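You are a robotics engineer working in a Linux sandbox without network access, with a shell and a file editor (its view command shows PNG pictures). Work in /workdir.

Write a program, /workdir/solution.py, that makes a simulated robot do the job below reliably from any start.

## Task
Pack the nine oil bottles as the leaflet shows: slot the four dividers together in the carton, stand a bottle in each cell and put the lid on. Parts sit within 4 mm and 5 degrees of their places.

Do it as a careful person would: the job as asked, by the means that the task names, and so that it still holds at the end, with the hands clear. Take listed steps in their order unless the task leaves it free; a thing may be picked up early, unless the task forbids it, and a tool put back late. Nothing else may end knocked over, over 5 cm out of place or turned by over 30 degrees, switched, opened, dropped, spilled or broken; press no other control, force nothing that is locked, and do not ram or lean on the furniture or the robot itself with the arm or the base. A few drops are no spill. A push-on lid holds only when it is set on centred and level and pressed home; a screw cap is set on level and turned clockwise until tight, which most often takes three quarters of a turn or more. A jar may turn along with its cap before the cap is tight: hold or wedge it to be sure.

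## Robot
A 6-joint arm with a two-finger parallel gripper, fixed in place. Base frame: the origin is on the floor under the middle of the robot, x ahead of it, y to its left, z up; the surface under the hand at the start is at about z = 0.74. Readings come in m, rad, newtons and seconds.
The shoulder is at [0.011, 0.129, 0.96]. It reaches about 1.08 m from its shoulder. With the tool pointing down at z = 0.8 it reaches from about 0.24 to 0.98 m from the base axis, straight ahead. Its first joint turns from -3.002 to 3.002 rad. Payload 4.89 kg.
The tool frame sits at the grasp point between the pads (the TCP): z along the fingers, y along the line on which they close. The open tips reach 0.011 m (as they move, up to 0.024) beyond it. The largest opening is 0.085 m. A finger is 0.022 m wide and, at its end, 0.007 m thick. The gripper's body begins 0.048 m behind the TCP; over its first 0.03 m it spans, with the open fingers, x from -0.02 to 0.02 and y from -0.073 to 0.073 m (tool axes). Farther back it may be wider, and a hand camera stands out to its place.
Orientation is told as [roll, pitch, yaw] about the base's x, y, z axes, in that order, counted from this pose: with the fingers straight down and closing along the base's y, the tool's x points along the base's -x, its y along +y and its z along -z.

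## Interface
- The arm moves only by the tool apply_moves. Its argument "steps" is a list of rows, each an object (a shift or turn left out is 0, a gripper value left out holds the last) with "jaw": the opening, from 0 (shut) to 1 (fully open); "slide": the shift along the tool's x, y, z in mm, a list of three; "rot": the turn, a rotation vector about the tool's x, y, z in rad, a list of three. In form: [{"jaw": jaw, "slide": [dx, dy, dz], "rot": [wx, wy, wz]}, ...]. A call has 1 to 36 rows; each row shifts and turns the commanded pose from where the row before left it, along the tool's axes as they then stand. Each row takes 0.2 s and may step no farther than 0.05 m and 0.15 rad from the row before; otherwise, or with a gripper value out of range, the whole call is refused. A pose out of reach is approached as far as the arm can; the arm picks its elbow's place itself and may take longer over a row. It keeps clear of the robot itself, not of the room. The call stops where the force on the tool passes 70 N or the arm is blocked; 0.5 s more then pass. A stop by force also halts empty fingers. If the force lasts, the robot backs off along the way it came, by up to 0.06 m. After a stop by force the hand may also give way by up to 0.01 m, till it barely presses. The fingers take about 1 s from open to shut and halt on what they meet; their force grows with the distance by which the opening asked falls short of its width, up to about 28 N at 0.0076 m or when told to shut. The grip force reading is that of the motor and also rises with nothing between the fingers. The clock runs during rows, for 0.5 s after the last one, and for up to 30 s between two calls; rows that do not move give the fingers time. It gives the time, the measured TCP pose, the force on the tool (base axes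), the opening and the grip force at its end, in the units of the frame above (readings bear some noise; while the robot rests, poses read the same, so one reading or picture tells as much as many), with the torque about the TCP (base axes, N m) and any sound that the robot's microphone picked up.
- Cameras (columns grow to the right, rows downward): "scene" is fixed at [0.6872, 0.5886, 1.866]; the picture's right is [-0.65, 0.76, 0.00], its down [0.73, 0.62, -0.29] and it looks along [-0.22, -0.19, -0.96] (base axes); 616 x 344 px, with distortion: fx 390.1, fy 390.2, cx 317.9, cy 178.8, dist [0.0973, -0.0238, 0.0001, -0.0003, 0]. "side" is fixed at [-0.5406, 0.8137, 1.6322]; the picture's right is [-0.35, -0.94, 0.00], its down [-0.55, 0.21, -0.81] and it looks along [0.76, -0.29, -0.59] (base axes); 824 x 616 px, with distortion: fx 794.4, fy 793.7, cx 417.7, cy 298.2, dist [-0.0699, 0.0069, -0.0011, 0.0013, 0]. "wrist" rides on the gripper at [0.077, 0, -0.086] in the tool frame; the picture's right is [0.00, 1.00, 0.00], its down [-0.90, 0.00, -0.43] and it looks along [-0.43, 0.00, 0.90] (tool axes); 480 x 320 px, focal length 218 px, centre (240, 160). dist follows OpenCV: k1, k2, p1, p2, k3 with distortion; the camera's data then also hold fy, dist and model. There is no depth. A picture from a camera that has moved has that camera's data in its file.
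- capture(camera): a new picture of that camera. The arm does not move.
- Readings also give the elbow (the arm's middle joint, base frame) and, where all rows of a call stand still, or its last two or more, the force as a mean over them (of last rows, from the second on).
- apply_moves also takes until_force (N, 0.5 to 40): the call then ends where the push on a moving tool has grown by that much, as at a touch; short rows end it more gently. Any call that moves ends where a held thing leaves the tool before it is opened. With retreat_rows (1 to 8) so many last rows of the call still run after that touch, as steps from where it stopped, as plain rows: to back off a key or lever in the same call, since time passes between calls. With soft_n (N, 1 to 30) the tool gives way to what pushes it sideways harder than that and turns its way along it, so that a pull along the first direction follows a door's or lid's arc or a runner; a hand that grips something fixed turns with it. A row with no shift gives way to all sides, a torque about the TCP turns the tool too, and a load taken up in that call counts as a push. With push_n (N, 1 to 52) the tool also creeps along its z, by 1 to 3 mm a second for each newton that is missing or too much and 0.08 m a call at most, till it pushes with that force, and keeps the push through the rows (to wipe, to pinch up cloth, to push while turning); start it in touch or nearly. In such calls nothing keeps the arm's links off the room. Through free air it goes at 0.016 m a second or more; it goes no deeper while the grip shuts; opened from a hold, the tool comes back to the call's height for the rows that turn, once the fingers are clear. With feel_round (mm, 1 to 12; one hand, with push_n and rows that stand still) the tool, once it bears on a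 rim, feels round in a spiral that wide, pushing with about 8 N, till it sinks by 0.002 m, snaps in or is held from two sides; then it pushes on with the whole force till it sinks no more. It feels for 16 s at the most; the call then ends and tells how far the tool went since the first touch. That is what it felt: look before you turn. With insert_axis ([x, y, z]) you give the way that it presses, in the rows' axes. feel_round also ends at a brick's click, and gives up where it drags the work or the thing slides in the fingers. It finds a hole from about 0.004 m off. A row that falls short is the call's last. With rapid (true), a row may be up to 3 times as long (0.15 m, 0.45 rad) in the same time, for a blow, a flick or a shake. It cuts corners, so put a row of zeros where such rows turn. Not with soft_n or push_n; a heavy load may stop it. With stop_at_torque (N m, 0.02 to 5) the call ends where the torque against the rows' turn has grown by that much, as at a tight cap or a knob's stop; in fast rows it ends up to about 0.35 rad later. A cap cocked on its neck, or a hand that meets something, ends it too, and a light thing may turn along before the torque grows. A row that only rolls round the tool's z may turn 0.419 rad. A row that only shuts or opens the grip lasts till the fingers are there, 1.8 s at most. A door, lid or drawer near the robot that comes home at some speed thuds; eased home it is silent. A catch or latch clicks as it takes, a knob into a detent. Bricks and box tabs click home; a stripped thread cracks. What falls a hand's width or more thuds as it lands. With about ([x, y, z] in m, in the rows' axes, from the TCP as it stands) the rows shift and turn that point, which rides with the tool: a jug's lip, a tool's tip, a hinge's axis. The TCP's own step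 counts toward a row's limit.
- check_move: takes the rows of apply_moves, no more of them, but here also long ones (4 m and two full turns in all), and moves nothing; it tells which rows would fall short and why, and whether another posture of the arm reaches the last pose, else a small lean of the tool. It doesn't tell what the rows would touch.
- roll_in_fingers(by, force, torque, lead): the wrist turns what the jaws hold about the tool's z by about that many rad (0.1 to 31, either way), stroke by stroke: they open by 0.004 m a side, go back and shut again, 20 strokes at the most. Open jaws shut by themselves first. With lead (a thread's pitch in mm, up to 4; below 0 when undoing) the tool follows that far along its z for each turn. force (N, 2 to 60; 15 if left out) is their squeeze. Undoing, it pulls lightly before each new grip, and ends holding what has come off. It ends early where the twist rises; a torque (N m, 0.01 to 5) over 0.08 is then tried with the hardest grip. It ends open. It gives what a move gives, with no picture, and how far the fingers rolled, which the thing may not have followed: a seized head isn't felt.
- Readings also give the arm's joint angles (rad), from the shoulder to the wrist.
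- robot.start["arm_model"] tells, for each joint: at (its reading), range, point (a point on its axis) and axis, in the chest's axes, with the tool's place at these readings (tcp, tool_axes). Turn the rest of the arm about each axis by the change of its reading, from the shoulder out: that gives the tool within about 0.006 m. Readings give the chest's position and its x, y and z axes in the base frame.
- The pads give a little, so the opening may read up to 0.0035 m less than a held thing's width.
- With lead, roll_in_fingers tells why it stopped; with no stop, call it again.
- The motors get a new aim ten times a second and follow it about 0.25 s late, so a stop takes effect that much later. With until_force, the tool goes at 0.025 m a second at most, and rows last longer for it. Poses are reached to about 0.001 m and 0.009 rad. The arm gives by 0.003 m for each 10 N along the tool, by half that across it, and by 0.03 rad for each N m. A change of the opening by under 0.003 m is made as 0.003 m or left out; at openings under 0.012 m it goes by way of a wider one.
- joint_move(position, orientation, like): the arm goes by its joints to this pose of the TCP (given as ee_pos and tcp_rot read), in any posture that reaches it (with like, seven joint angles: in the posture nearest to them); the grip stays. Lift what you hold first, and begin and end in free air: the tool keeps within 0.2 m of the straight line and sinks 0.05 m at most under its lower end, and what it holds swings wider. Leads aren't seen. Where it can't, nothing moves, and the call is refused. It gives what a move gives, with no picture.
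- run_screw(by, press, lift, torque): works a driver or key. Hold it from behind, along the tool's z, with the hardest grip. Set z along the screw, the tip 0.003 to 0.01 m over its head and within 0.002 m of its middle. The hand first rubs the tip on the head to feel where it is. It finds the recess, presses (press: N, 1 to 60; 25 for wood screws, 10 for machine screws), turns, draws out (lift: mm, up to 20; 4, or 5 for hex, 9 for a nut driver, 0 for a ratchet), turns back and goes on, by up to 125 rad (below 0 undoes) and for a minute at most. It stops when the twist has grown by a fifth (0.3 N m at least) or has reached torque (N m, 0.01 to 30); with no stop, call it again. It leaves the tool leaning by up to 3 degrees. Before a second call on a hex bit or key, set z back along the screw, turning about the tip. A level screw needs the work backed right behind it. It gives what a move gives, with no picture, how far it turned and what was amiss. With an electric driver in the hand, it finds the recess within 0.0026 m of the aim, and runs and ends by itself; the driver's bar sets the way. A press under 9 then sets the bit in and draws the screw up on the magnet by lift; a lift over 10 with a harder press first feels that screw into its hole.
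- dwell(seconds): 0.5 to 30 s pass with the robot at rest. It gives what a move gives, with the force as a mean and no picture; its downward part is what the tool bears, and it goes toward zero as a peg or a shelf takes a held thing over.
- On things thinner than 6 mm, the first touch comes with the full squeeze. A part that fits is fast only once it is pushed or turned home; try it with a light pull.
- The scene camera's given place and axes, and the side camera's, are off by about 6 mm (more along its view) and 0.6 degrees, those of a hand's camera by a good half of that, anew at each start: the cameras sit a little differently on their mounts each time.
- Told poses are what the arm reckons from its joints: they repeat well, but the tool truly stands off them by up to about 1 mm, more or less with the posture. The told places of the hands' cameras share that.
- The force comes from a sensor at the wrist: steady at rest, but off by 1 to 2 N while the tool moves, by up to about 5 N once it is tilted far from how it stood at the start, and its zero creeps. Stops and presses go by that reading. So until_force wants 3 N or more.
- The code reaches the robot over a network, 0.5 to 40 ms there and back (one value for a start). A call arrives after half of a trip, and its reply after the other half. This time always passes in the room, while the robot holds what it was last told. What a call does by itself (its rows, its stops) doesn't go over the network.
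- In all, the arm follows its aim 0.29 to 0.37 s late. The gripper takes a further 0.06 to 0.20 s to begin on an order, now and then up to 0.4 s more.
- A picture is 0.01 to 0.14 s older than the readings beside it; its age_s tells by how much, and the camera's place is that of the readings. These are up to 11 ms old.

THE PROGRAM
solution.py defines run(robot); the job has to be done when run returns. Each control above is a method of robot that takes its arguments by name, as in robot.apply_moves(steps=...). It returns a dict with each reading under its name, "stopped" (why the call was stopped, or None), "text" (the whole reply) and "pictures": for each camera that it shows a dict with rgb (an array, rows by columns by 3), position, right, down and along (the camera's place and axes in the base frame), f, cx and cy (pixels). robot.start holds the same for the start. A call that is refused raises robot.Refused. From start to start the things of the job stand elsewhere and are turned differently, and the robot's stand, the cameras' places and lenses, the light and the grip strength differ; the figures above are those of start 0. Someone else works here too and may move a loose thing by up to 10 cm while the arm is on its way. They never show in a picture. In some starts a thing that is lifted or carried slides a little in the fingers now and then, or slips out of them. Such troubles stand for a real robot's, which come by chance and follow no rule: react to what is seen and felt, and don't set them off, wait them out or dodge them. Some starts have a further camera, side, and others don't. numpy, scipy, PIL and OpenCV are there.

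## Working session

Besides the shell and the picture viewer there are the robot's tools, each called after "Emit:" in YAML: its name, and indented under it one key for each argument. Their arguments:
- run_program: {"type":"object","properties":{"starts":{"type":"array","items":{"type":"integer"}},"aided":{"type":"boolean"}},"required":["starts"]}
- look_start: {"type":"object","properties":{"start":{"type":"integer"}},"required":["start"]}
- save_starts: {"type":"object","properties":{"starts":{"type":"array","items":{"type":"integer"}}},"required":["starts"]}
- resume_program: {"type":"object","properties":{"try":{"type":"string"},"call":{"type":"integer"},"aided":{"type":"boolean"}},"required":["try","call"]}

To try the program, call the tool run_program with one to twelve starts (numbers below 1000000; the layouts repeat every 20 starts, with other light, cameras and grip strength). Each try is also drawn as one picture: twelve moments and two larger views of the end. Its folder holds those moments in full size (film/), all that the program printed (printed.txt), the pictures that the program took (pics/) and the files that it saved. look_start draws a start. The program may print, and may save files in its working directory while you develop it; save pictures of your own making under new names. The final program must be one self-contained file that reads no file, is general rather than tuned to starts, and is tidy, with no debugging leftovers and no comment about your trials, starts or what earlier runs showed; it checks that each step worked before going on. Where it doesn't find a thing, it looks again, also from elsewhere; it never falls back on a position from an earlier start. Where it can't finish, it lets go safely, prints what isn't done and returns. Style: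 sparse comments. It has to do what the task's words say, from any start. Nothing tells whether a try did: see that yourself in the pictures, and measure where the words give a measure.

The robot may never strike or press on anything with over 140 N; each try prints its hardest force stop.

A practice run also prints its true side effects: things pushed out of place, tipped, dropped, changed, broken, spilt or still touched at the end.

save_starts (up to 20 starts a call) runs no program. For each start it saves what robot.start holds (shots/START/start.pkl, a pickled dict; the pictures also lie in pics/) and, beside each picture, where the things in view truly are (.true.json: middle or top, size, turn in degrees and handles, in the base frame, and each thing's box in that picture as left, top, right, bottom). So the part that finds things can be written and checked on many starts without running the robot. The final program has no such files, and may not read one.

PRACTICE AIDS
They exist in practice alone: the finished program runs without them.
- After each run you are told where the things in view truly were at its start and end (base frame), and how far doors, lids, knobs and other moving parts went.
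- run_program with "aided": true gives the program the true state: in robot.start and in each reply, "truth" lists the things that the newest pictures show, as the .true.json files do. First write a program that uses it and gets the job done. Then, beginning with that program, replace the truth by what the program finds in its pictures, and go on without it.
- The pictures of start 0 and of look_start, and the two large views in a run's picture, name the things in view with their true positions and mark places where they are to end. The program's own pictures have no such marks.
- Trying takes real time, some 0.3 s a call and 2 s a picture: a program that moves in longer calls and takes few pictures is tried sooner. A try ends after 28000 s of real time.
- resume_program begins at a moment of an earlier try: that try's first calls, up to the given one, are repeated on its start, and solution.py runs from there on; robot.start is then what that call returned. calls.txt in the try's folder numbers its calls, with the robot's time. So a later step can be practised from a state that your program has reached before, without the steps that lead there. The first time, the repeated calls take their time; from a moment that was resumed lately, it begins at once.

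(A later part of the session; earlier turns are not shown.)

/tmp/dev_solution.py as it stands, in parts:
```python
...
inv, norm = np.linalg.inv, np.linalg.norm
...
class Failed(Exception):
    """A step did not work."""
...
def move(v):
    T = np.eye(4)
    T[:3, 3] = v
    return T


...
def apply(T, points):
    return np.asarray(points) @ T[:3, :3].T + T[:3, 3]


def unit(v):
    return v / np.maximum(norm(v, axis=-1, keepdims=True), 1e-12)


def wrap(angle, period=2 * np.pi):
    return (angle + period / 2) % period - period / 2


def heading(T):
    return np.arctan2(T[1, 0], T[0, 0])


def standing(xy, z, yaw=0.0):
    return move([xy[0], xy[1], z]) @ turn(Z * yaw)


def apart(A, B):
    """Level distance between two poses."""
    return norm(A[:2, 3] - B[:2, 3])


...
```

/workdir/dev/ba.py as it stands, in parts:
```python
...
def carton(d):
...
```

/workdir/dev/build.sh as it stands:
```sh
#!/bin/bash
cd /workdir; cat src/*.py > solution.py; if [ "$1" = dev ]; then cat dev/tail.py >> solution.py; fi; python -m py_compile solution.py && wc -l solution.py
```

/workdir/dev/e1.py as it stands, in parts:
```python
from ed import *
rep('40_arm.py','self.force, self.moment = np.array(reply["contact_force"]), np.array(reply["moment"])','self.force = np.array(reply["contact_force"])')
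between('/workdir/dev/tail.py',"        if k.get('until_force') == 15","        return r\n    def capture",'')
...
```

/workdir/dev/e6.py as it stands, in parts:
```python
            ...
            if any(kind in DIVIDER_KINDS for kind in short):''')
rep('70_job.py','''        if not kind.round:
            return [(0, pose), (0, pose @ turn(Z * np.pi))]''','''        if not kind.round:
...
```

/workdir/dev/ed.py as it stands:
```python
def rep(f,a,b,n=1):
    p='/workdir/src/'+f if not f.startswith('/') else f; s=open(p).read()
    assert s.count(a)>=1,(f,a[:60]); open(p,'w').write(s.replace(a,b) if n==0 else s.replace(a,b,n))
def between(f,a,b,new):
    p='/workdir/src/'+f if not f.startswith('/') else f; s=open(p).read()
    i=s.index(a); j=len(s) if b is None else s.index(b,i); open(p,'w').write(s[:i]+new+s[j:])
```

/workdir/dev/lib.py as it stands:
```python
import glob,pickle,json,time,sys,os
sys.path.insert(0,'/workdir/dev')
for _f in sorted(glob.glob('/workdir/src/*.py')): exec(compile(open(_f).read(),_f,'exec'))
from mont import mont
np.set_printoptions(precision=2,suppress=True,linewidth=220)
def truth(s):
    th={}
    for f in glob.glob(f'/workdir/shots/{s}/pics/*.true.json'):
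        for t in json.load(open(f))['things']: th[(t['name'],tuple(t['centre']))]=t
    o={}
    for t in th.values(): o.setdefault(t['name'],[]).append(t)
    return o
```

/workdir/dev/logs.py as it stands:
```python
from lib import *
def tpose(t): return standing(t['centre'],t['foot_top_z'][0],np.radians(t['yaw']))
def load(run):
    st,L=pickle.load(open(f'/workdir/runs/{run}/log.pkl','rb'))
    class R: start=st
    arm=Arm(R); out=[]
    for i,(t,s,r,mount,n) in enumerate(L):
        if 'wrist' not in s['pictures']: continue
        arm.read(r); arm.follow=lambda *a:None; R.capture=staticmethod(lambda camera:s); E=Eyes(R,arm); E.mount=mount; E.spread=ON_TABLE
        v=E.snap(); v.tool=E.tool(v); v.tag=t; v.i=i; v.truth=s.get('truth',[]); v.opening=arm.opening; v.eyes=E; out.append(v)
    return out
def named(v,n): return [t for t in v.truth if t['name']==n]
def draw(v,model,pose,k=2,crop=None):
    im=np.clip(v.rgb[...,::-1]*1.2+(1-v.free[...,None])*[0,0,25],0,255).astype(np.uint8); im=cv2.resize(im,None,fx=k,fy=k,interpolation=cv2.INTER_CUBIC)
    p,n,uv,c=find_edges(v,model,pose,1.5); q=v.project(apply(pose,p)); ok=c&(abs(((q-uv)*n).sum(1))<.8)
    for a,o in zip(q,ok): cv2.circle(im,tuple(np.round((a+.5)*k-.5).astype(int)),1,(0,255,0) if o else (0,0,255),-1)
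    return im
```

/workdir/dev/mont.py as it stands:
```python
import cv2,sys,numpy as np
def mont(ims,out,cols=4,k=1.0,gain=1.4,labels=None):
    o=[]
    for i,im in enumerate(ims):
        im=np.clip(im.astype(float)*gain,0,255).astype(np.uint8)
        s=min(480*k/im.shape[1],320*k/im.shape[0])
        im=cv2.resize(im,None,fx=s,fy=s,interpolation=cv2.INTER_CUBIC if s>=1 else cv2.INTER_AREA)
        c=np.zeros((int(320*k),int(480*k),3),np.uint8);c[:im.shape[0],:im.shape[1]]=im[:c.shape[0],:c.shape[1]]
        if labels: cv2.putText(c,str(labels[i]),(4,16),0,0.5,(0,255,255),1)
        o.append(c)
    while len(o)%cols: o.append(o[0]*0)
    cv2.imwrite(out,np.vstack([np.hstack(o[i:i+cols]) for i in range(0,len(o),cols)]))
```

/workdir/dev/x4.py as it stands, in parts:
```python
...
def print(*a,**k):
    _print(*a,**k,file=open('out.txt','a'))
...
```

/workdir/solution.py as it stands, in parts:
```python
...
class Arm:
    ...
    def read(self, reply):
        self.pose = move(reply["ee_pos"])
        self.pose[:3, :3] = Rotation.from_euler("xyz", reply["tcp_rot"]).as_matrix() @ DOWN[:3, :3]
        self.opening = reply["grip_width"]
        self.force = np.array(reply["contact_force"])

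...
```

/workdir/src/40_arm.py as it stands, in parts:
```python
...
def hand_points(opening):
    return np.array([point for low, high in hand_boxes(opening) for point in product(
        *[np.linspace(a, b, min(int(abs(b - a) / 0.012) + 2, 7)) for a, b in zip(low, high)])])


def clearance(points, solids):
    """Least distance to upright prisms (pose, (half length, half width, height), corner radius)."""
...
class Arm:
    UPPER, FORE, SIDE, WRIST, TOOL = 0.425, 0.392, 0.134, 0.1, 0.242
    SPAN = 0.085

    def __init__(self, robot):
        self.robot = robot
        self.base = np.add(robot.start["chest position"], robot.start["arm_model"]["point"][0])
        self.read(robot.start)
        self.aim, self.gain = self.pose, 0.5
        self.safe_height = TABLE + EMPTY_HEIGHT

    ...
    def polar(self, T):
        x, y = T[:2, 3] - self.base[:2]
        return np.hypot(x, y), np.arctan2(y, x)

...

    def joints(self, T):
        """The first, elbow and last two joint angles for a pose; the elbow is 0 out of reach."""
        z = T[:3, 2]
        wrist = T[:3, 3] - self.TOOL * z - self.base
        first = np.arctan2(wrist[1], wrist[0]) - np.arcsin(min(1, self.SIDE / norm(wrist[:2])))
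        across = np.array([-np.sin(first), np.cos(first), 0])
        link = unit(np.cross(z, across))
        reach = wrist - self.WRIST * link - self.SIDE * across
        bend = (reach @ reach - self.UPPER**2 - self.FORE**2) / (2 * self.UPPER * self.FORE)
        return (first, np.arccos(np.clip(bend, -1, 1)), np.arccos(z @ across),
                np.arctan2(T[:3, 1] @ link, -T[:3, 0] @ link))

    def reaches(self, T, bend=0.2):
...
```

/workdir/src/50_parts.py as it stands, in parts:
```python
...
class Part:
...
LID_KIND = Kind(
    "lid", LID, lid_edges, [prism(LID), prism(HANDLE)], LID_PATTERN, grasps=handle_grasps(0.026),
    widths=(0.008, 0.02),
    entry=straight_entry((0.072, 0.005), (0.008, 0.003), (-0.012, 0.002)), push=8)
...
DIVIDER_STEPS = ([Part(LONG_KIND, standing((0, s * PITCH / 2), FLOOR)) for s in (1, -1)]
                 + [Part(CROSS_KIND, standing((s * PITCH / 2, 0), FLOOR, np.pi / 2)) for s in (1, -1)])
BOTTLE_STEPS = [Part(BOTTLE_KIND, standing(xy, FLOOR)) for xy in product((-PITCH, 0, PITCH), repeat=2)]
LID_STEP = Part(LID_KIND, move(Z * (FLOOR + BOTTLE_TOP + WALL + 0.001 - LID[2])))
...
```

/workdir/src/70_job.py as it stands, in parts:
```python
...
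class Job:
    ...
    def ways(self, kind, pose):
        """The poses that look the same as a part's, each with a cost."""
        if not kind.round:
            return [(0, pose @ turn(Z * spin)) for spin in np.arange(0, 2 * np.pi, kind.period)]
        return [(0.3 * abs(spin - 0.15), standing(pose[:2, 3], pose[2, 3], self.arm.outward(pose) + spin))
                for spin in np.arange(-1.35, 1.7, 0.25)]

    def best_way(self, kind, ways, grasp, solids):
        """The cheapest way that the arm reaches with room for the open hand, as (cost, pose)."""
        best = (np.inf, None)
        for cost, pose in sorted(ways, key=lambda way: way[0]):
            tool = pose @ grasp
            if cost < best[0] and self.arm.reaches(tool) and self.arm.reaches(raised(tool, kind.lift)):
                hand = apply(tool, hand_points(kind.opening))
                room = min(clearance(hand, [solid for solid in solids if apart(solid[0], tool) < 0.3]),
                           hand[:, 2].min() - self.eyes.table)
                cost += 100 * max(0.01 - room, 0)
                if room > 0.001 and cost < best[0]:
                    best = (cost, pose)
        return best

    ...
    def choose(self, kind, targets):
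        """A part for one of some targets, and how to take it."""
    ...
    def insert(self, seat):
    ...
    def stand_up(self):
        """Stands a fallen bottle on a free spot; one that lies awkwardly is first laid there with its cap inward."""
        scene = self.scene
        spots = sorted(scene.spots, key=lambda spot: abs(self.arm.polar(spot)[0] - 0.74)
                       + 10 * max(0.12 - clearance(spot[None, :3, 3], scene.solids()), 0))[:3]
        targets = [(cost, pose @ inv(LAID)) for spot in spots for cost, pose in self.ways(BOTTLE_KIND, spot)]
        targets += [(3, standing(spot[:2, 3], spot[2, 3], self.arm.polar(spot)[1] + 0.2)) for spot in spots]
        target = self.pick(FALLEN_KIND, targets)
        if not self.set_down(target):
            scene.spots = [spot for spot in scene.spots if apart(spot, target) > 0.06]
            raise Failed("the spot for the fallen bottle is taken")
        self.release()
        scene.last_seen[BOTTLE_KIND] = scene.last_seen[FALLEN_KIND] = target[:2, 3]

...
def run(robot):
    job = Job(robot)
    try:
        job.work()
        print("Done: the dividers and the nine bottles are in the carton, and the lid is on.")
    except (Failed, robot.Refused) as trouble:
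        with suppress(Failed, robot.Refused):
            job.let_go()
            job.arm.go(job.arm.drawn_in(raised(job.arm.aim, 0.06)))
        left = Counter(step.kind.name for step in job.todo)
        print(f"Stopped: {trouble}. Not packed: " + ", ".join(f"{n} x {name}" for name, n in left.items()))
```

```bash
cd /workdir && python - <<'E'
import sys; sys.path.insert(0,'dev')
from ed import rep, between
rep('40_arm.py', '''    def joints(self, T):
        """The first, elbow and last two joint angles for a pose; the elbow is 0 out of reach."""
        z = T[:3, 2]
        wrist = T[:3, 3] - self.TOOL * z - self.base
        first = np.arctan2(wrist[1], wrist[0]) - np.arcsin(min(1, self.SIDE / norm(wrist[:2])))
        across = np.array([-np.sin(first), np.cos(first), 0])
        link = unit(np.cross(z, across))
        reach = wrist - self.WRIST * link - self.SIDE * across
        bend = (reach @ reach - self.UPPER**2 - self.FORE**2) / (2 * self.UPPER * self.FORE)
        return (first, np.arccos(np.clip(bend, -1, 1)), np.arccos(z @ across),
                np.arctan2(T[:3, 1] @ link, -T[:3, 0] @ link))
''', '''    def links(self, T):
        """The first joint angle, the axes of the wrist's two links, and the forearm's end as seen from the base."""
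        wrist = T[:3, 3] - self.TOOL * T[:3, 2] - self.base
        first = np.arctan2(wrist[1], wrist[0]) - np.arcsin(min(1, self.SIDE / norm(wrist[:2])))
        across = np.array([-np.sin(first), np.cos(first), 0])
        link = unit(np.cross(T[:3, 2], across))
        return first, across, link, wrist - self.WRIST * link - self.SIDE * across

    def joints(self, T):
        """The first, elbow and last two joint angles for a pose; the elbow is 0 out of reach."""
        first, across, link, end = self.links(T)
        bend = (end @ end - self.UPPER**2 - self.FORE**2) / (2 * self.UPPER * self.FORE)
        return (first, np.arccos(np.clip(bend, -1, 1)), np.arccos(T[:3, 2] @ across),
                np.arctan2(T[:3, 1] @ link, -T[:3, 0] @ link))

    def room(self, T, opening, solids, table):
        """How far the hand and the wrist stay from some solids and from the table."""
        _, across, _, end = self.links(T)
        wrist = self.base + end + np.outer((0, 0.5, 1), self.SIDE * across)
        solids = [solid for solid in solids if apart(solid[0], T) < 0.45]
        return min(min(clearance(points, solids), points[:, 2].min() - table) - radius
                   for points, radius in ((apply(T, hand_points(opening)), 0), (wrist, self.GIRTH)))
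''')
rep('40_arm.py', '''    UPPER, FORE, SIDE, WRIST, TOOL = 0.425, 0.392, 0.134, 0.1, 0.242
''', '''    UPPER, FORE, SIDE, WRIST, TOOL, GIRTH = 0.425, 0.392, 0.134, 0.1, 0.242, 0.065
''')
rep('70_job.py', '''                hand = apply(tool, hand_points(kind.opening))
                room = min(clearance(hand, [solid for solid in solids if apart(solid[0], tool) < 0.3]),
                           hand[:, 2].min() - self.eyes.table)
''', '''                room = self.arm.room(tool, kind.opening, solids, self.eyes.table)
''')
rep('70_job.py', '''        spots = sorted(scene.spots, key=lambda spot: abs(self.arm.polar(spot)[0] - 0.74)
                       + 10 * max(0.12 - clearance(spot[None, :3, 3], scene.solids()), 0))[:3]
''', '''        free = [(spot, clearance(spot[None, :3, 3], scene.solids())) for spot in scene.spots]
        free.sort(key=lambda pair: abs(self.arm.polar(pair[0])[0] - 0.74) + 10 * max(0.12 - pair[1], 0))
        spots = [spot for spot, room in free[:3] if room > 0.06]
        if not spots:
            raise Failed("there is no free spot for a fallen bottle")
''')
rep('70_job.py', '''    except (Failed, robot.Refused) as trouble:
        with suppress(Failed, robot.Refused):''', '''    except Exception as trouble:
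        with suppress(Failed, robot.Refused):''')
E
cd dev && python t23.py; cat t9.py
```

```text
2 r0.93 gap28 cap103; 3 r0.83 gap3 cap3; 4 r0.65 gap3 cap-137; 8 r0.83 gap0 cap-89; 18 r0.75 gap16 cap175; Counter({'up': 203, 'lay': 8, 'none': 5}) [[0.27 0.11]
 [1.85 2.09]
 [6.61 9.57]]
from lib import *
K={'long divider':LONG_KIND,'cross divider':CROSS_KIND,'oil bottle':BOTTLE_KIND,'carton lid':LID_KIND}
tpose=lambda t:standing(t['centre'],t['foot_top_z'][0],np.radians(t['yaw']))
for s in range(20):
    class R: start=pickle.load(open(f'/workdir/shots/{s}/start.pkl','rb'))
    T=truth(s); J=Job(R); S=J.scene; S.carton=S.home=tpose(T['bottle carton'][0]); t0=time.time()
    S.loose=[Part(k,tpose(t)) for n,k in K.items() for t in sorted(T[n],key=lambda t:t['centre'][0])]
    J.steps=DIVIDER_STEPS+sorted(BOTTLE_STEPS,key=lambda st:-J.arm.polar(S.carton@st.pose)[0])+[LID_STEP]
    J.arm.travel=J.arm.go=J.arm.grip=lambda *a,**k:None; J.grips=lambda k:True; S.find_carton=lambda *a:None
    a=J.awkward(S.carton); J.draw_carton_in(); D=inv(S.home)@S.carton
    out=f'{s} awk{a}>{J.awkward(S.carton)} {norm(D[:2,3])*1000:.0f}mm {np.degrees(heading(D)):.0f}deg {time.time()-t0:.1f}s '
    for st in J.steps:
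        try:
            p,pl=J.choose(st); out+=f'{pl.cost:.1f}/{np.degrees(lean(pl.grasp@DOWN)):.0f} '; S.loose.remove(p)
        except Failed: out+='FAIL '
        S.packed.append(st)
    print(out,'%.1fs'%(time.time()-t0))
```

```bash
cd /workdir && python - <<'E'
import sys; sys.path.insert(0,'dev')
from ed import rep, between
rep('40_arm.py', '''        solids = [solid for solid in solids if apart(solid[0], T) < 0.45]
        return min(min(clearance(points, solids), points[:, 2].min() - table) - radius
                   for points, radius in ((apply(T, hand_points(opening)), 0), (wrist, self.GIRTH)))
''', '''        hand = apply(T, hand_points(opening))
        return min(clearance(hand, [solid for solid in solids if apart(solid[0], T) < 0.3]), hand[:, 2].min() - table,
                   clearance(wrist, solids) - self.GIRTH, wrist[0, 2] - table - self.GIRTH)
''')
E
cd dev && sed -i 's/J.choose(st)/J.choose(st.kind,J.ways(st.kind,S.carton@st.pose))/' t9.py && python t9.py
```

```text
0 awk0>0 0mm 0deg 0.0s 0.1/5 0.1/5 0.1/5 0.0/10 0.0/20 0.0/20 0.2/20 0.0/20 0.0/20 0.3/20 0.0/20 0.0/20 0.3/20 0.4/15  3.7s
1 awk0>0 0mm -0deg 0.0s 0.2/5 0.1/5 0.1/5 0.0/10 0.0/20 0.2/20 0.2/20 0.0/20 0.3/15 0.2/20 0.0/20 0.2/15 0.2/20 3.3/22  6.0s
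2 awk0>0 0mm 0deg 0.0s 0.2/5 0.1/5 0.2/5 0.0/10 0.0/20 0.2/20 0.2/20 0.3/35 0.2/20 0.2/20 0.0/20 0.3/20 0.2/20 0.7/35  6.6s
3 awk1>0 7mm 7deg 0.3s 0.2/5 0.6/20 0.1/5 0.0/10 0.0/20 0.2/20 0.2/20 0.0/20 0.3/20 0.2/20 0.4/40 0.3/15 0.2/20 0.5/25  5.2s
4 awk0>0 0mm 0deg 0.0s 0.1/5 0.2/5 0.1/5 0.0/10 0.0/20 0.2/20 0.2/20 0.0/20 0.2/20 0.2/15 0.0/20 0.2/20 0.2/15 3.9/44  5.1s
5 awk0>0 0mm -0deg 0.0s 0.1/5 0.1/5 0.1/5 0.0/10 0.0/20 0.2/20 0.0/20 0.2/20 0.1/20 0.0/20 0.1/20 0.1/20 0.1/20 0.4/20  2.5s
6 awk0>0 0mm 0deg 0.0s 0.1/5 0.1/5 0.1/5 0.0/10 0.0/20 0.2/20 0.2/20 0.0/20 0.2/20 0.2/20 0.0/20 0.2/20 0.2/20 3.6/37  6.1s
7 awk0>0 0mm -0deg 0.0s 0.1/5 0.1/5 0.1/5 0.0/10 0.0/20 0.2/20 0.2/20 0.0/20 0.2/20 0.2/15 0.0/20 0.2/20 0.2/15 0.4/15  5.3s
8 awk0>0 0mm 0deg 0.0s 0.2/5 0.1/5 0.2/5 0.0/10 0.0/20 0.2/15 0.2/20 0.0/20 0.2/20 0.3/15 0.0/20 0.2/20 0.2/15 0.5/25  5.0s
9 awk0>0 0mm 0deg 0.0s 0.1/5 0.1/5 0.2/5 0.0/10 0.0/20 0.1/20 0.2/20 0.0/20 0.1/20 0.1/15 0.0/20 0.1/20 0.1/15 0.7/35  1.8s
10 awk0>0 0mm -0deg 0.0s 0.1/5 0.1/5 0.2/5 0.0/10 0.0/20 0.2/20 0.0/20 0.2/20 0.3/15 0.0/20 0.2/20 0.3/20 0.2/15 3.6/33  5.0s
11 awk0>0 0mm -0deg 0.0s 0.1/5 0.1/5 0.1/5 0.0/10 0.0/20 0.2/20 0.2/15 0.0/20 0.2/20 0.2/15 0.0/20 0.2/20 0.2/15 0.4/15  4.1s
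12 awk1>0 0mm 7deg 0.1s 0.1/5 0.1/5 0.1/5 0.5/20 0.0/20 0.2/20 0.2/20 0.0/20 0.2/20 0.2/20 0.0/20 0.2/20 0.2/20 0.4/15  5.7s
13 awk0>0 0mm -0deg 0.0s 0.1/5 0.2/5 0.1/5 0.0/10 0.0/20 0.0/20 0.2/20 0.0/20 0.0/20 0.3/15 0.0/20 0.0/20 0.3/15 3.3/22  4.1s
14 awk0>0 0mm -0deg 0.0s 0.1/5 0.2/5 0.1/5 0.0/10 0.0/20 0.2/15 0.2/20 0.0/20 0.2/15 0.3/20 0.0/20 0.2/20 0.3/15 0.7/35  6.9s
15 awk0>0 0mm 0deg 0.0s 0.1/5 0.2/5 0.1/5 0.0/10 0.0/20 0.2/20 0.2/20 0.0/20 0.2/20 0.2/20 0.0/20 0.2/20 0.2/20 3.6/33  7.5s
16 awk0>0 0mm 0deg 0.0s 0.1/5 0.2/5 0.1/5 0.0/10 0.0/20 0.2/20 0.2/20 0.0/20 0.2/20 0.3/15 0.0/20 0.2/20 0.3/15 0.4/15  7.4s
17 awk0>0 0mm 0deg 0.0s 0.1/5 0.1/5 0.1/5 0.0/10 0.0/20 0.2/15 0.2/20 0.0/20 0.2/15 0.2/20 0.0/20 0.2/20 0.3/15 3.5/30  6.9s
18 awk0>0 0mm 0deg 0.0s 0.1/5 0.1/5 0.1/5 0.0/10 0.0/20 0.2/20 0.2/20 0.0/20 0.2/20 0.3/20 0.0/20 0.2/20 0.3/20 0.5/25  6.4s
19 awk1>0 7mm -0deg 0.1s 0.6/20 0.1/5 0.3/0 0.0/10 0.0/20 0.3/25 0.2/20 0.0/20 0.2/15 0.2/20 0.0/20 0.1/15 0.2/20 3.5/30  3.0s
```

```bash
cd /workdir/dev && cat > mover.py <<'E'
from logs import *
n=0
for d in sorted(sum([glob.glob(f'/workdir/runs/{a}_*') for a in sys.argv[1:]],[])):
    if not os.path.exists(d+'/log.pkl'): continue
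    st,L=pickle.load(open(d+'/log.pkl','rb')); n+=1
    base=np.add(st["chest position"], st["arm_model"]["point"][0])[:2]
    known={}
    for t in st['truth']: known.setdefault(t['name'],[]).append(np.array(t['centre']))
    yaw={t['name']:t['yaw'] for t in st['truth']}
    for i,(tag,s,*_) in enumerate(L):
        C=[np.array(t['centre']) for t in s['truth'] if t['name']=='bottle carton']
        for t in s['truth']:
            c=np.array(t['centre']); K=known.setdefault(t['name'],[])
            if not K: K.append(c); continue
            k=min(K,key=lambda k:norm(k-c))
            if abs(c[2]-k[2])<.0015 and .02<norm(c-k)<.13 and t['tilt']<3 and abs(c[2]-K[0][2])<.0015 and not ('divider' in t['name'] and c[2]<.777 and c[2]>.76):
                print(os.path.basename(d),i,tag,t['name'],'moved %.0f r %.3f>%.3f'%(norm(c-k)*1000,norm(k[:2]-base),norm(c[:2]-base)),'yaw',yaw.get(t['name']),t['yaw']); K.append(c)
print(n)
E
python mover.py 014 015 016 017 021
```

```text
014_start45 84 li13 pick/approach carton lid moved 60 r 0.947>0.973 yaw -118.0 -118.0
015_start54 29 lo1 hold_over bottle carton moved 21 r 0.814>0.814 yaw 147.0 144.0
015_start54 38 lo1 square_up/hold_over bottle carton moved 25 r 0.814>0.813 yaw 147.0 136.0
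015_start58 77 li13 pick/approach carton lid moved 51 r 0.976>0.980 yaw 38.0 38.0
015_start59 84 li13 pick/approach carton lid moved 75 r 1.010>1.020 yaw -40.0 -39.0
021_start86 77 li13 pick/approach carton lid moved 49 r 1.023>0.975 yaw -51.0 -51.0
44
```

```bash
cd /workdir/dev && cat > t26.py <<'E'
from lib import *
tpose=lambda t:standing(t['centre'],t['foot_top_z'][0],np.radians(t['yaw']))
for s in range(20):
    class R: start=pickle.load(open(f'/workdir/shots/{s}/start.pkl','rb'))
    T=truth(s); J=Job(R); S=J.scene; S.carton=S.home=tpose(T['bottle carton'][0]); S.packed=DIVIDER_STEPS+BOTTLE_STEPS
    P=tpose(T['carton lid'][0]); r,a=J.arm.polar(P); out=''
    for dr in np.arange(0.1,-0.001,-0.01):
        S.loose=[Part(LID_KIND,move(dr*np.array([np.cos(a),np.sin(a),0]))@P)]
        try: p,pl=J.choose(LID_KIND,J.ways(LID_KIND,S.carton@LID_STEP.pose)); break
        except Failed: pass
    print(s,'r %.3f  handle angle %.0f  reachable to %.3f (+%.0f)'%(r,abs(np.degrees(wrap(heading(P)-a,np.pi))),r+dr,dr*1000))
E
python t26.py
```

```text
0 r 0.826  handle angle 88  reachable to 0.926 (+100)
1 r 0.911  handle angle 82  reachable to 1.011 (+100)
2 r 0.981  handle angle 50  reachable to 1.081 (+100)
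3 r 0.911  handle angle 63  reachable to 1.011 (+100)
4 r 1.047  handle angle 59  reachable to 1.077 (+30)
5 r 0.947  handle angle 45  reachable to 1.047 (+100)
6 r 1.022  handle angle 66  reachable to 1.072 (+50)
7 r 0.882  handle angle 69  reachable to 0.982 (+100)
8 r 0.989  handle angle 8  reachable to 1.059 (+70)
9 r 1.011  handle angle 31  reachable to 1.091 (+80)
10 r 0.939  handle angle 4  reachable to 1.039 (+100)
11 r 0.883  handle angle 41  reachable to 0.983 (+100)
12 r 0.923  handle angle 49  reachable to 1.023 (+100)
13 r 0.969  handle angle 64  reachable to 1.069 (+100)
14 r 0.944  handle angle 65  reachable to 1.044 (+100)
15 r 1.021  handle angle 55  reachable to 1.081 (+60)
16 r 0.919  handle angle 21  reachable to 1.019 (+100)
17 r 1.013  handle angle 70  reachable to 1.073 (+60)
18 r 0.976  handle angle 23  reachable to 1.076 (+100)
19 r 1.010  handle angle 59  reachable to 1.080 (+70)
```

```bash
cd /workdir && dev/build.sh && python - <<'E'
import ast,re,collections
s=open('solution.py').read(); t=ast.parse(s)
names=set()
for n in ast.walk(t):
    if isinstance(n,(ast.FunctionDef,ast.ClassDef)): names.add(n.name)
    if isinstance(n,ast.Name) and isinstance(n.ctx,ast.Store): names.add(n.id)
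    if isinstance(n,ast.Attribute) and isinstance(n.ctx,ast.Store): names.add(n.attr)
    if isinstance(n,ast.alias): names.add(n.asname or n.name)
    if isinstance(n,ast.arg): names.add(n.arg)
print([n for n in names if len(re.findall(r'\b'+re.escape(n)+r'\b',s))<2])
print([(i+1,len(l)) for i,l in enumerate(s.split('\n')) if len(l)>120])
print([i+1 for i in range(len(s.split('\n'))-3) if s.split('\n')[i:i+3]==['','','']])
E
python -m pyflakes solution.py 2>&1 | head; dev/build.sh dev
```

```text
1398 solution.py
['run']
[(1133, 122)]
[282]
python3.13: No module named pyflakes
1472 solution.py
```

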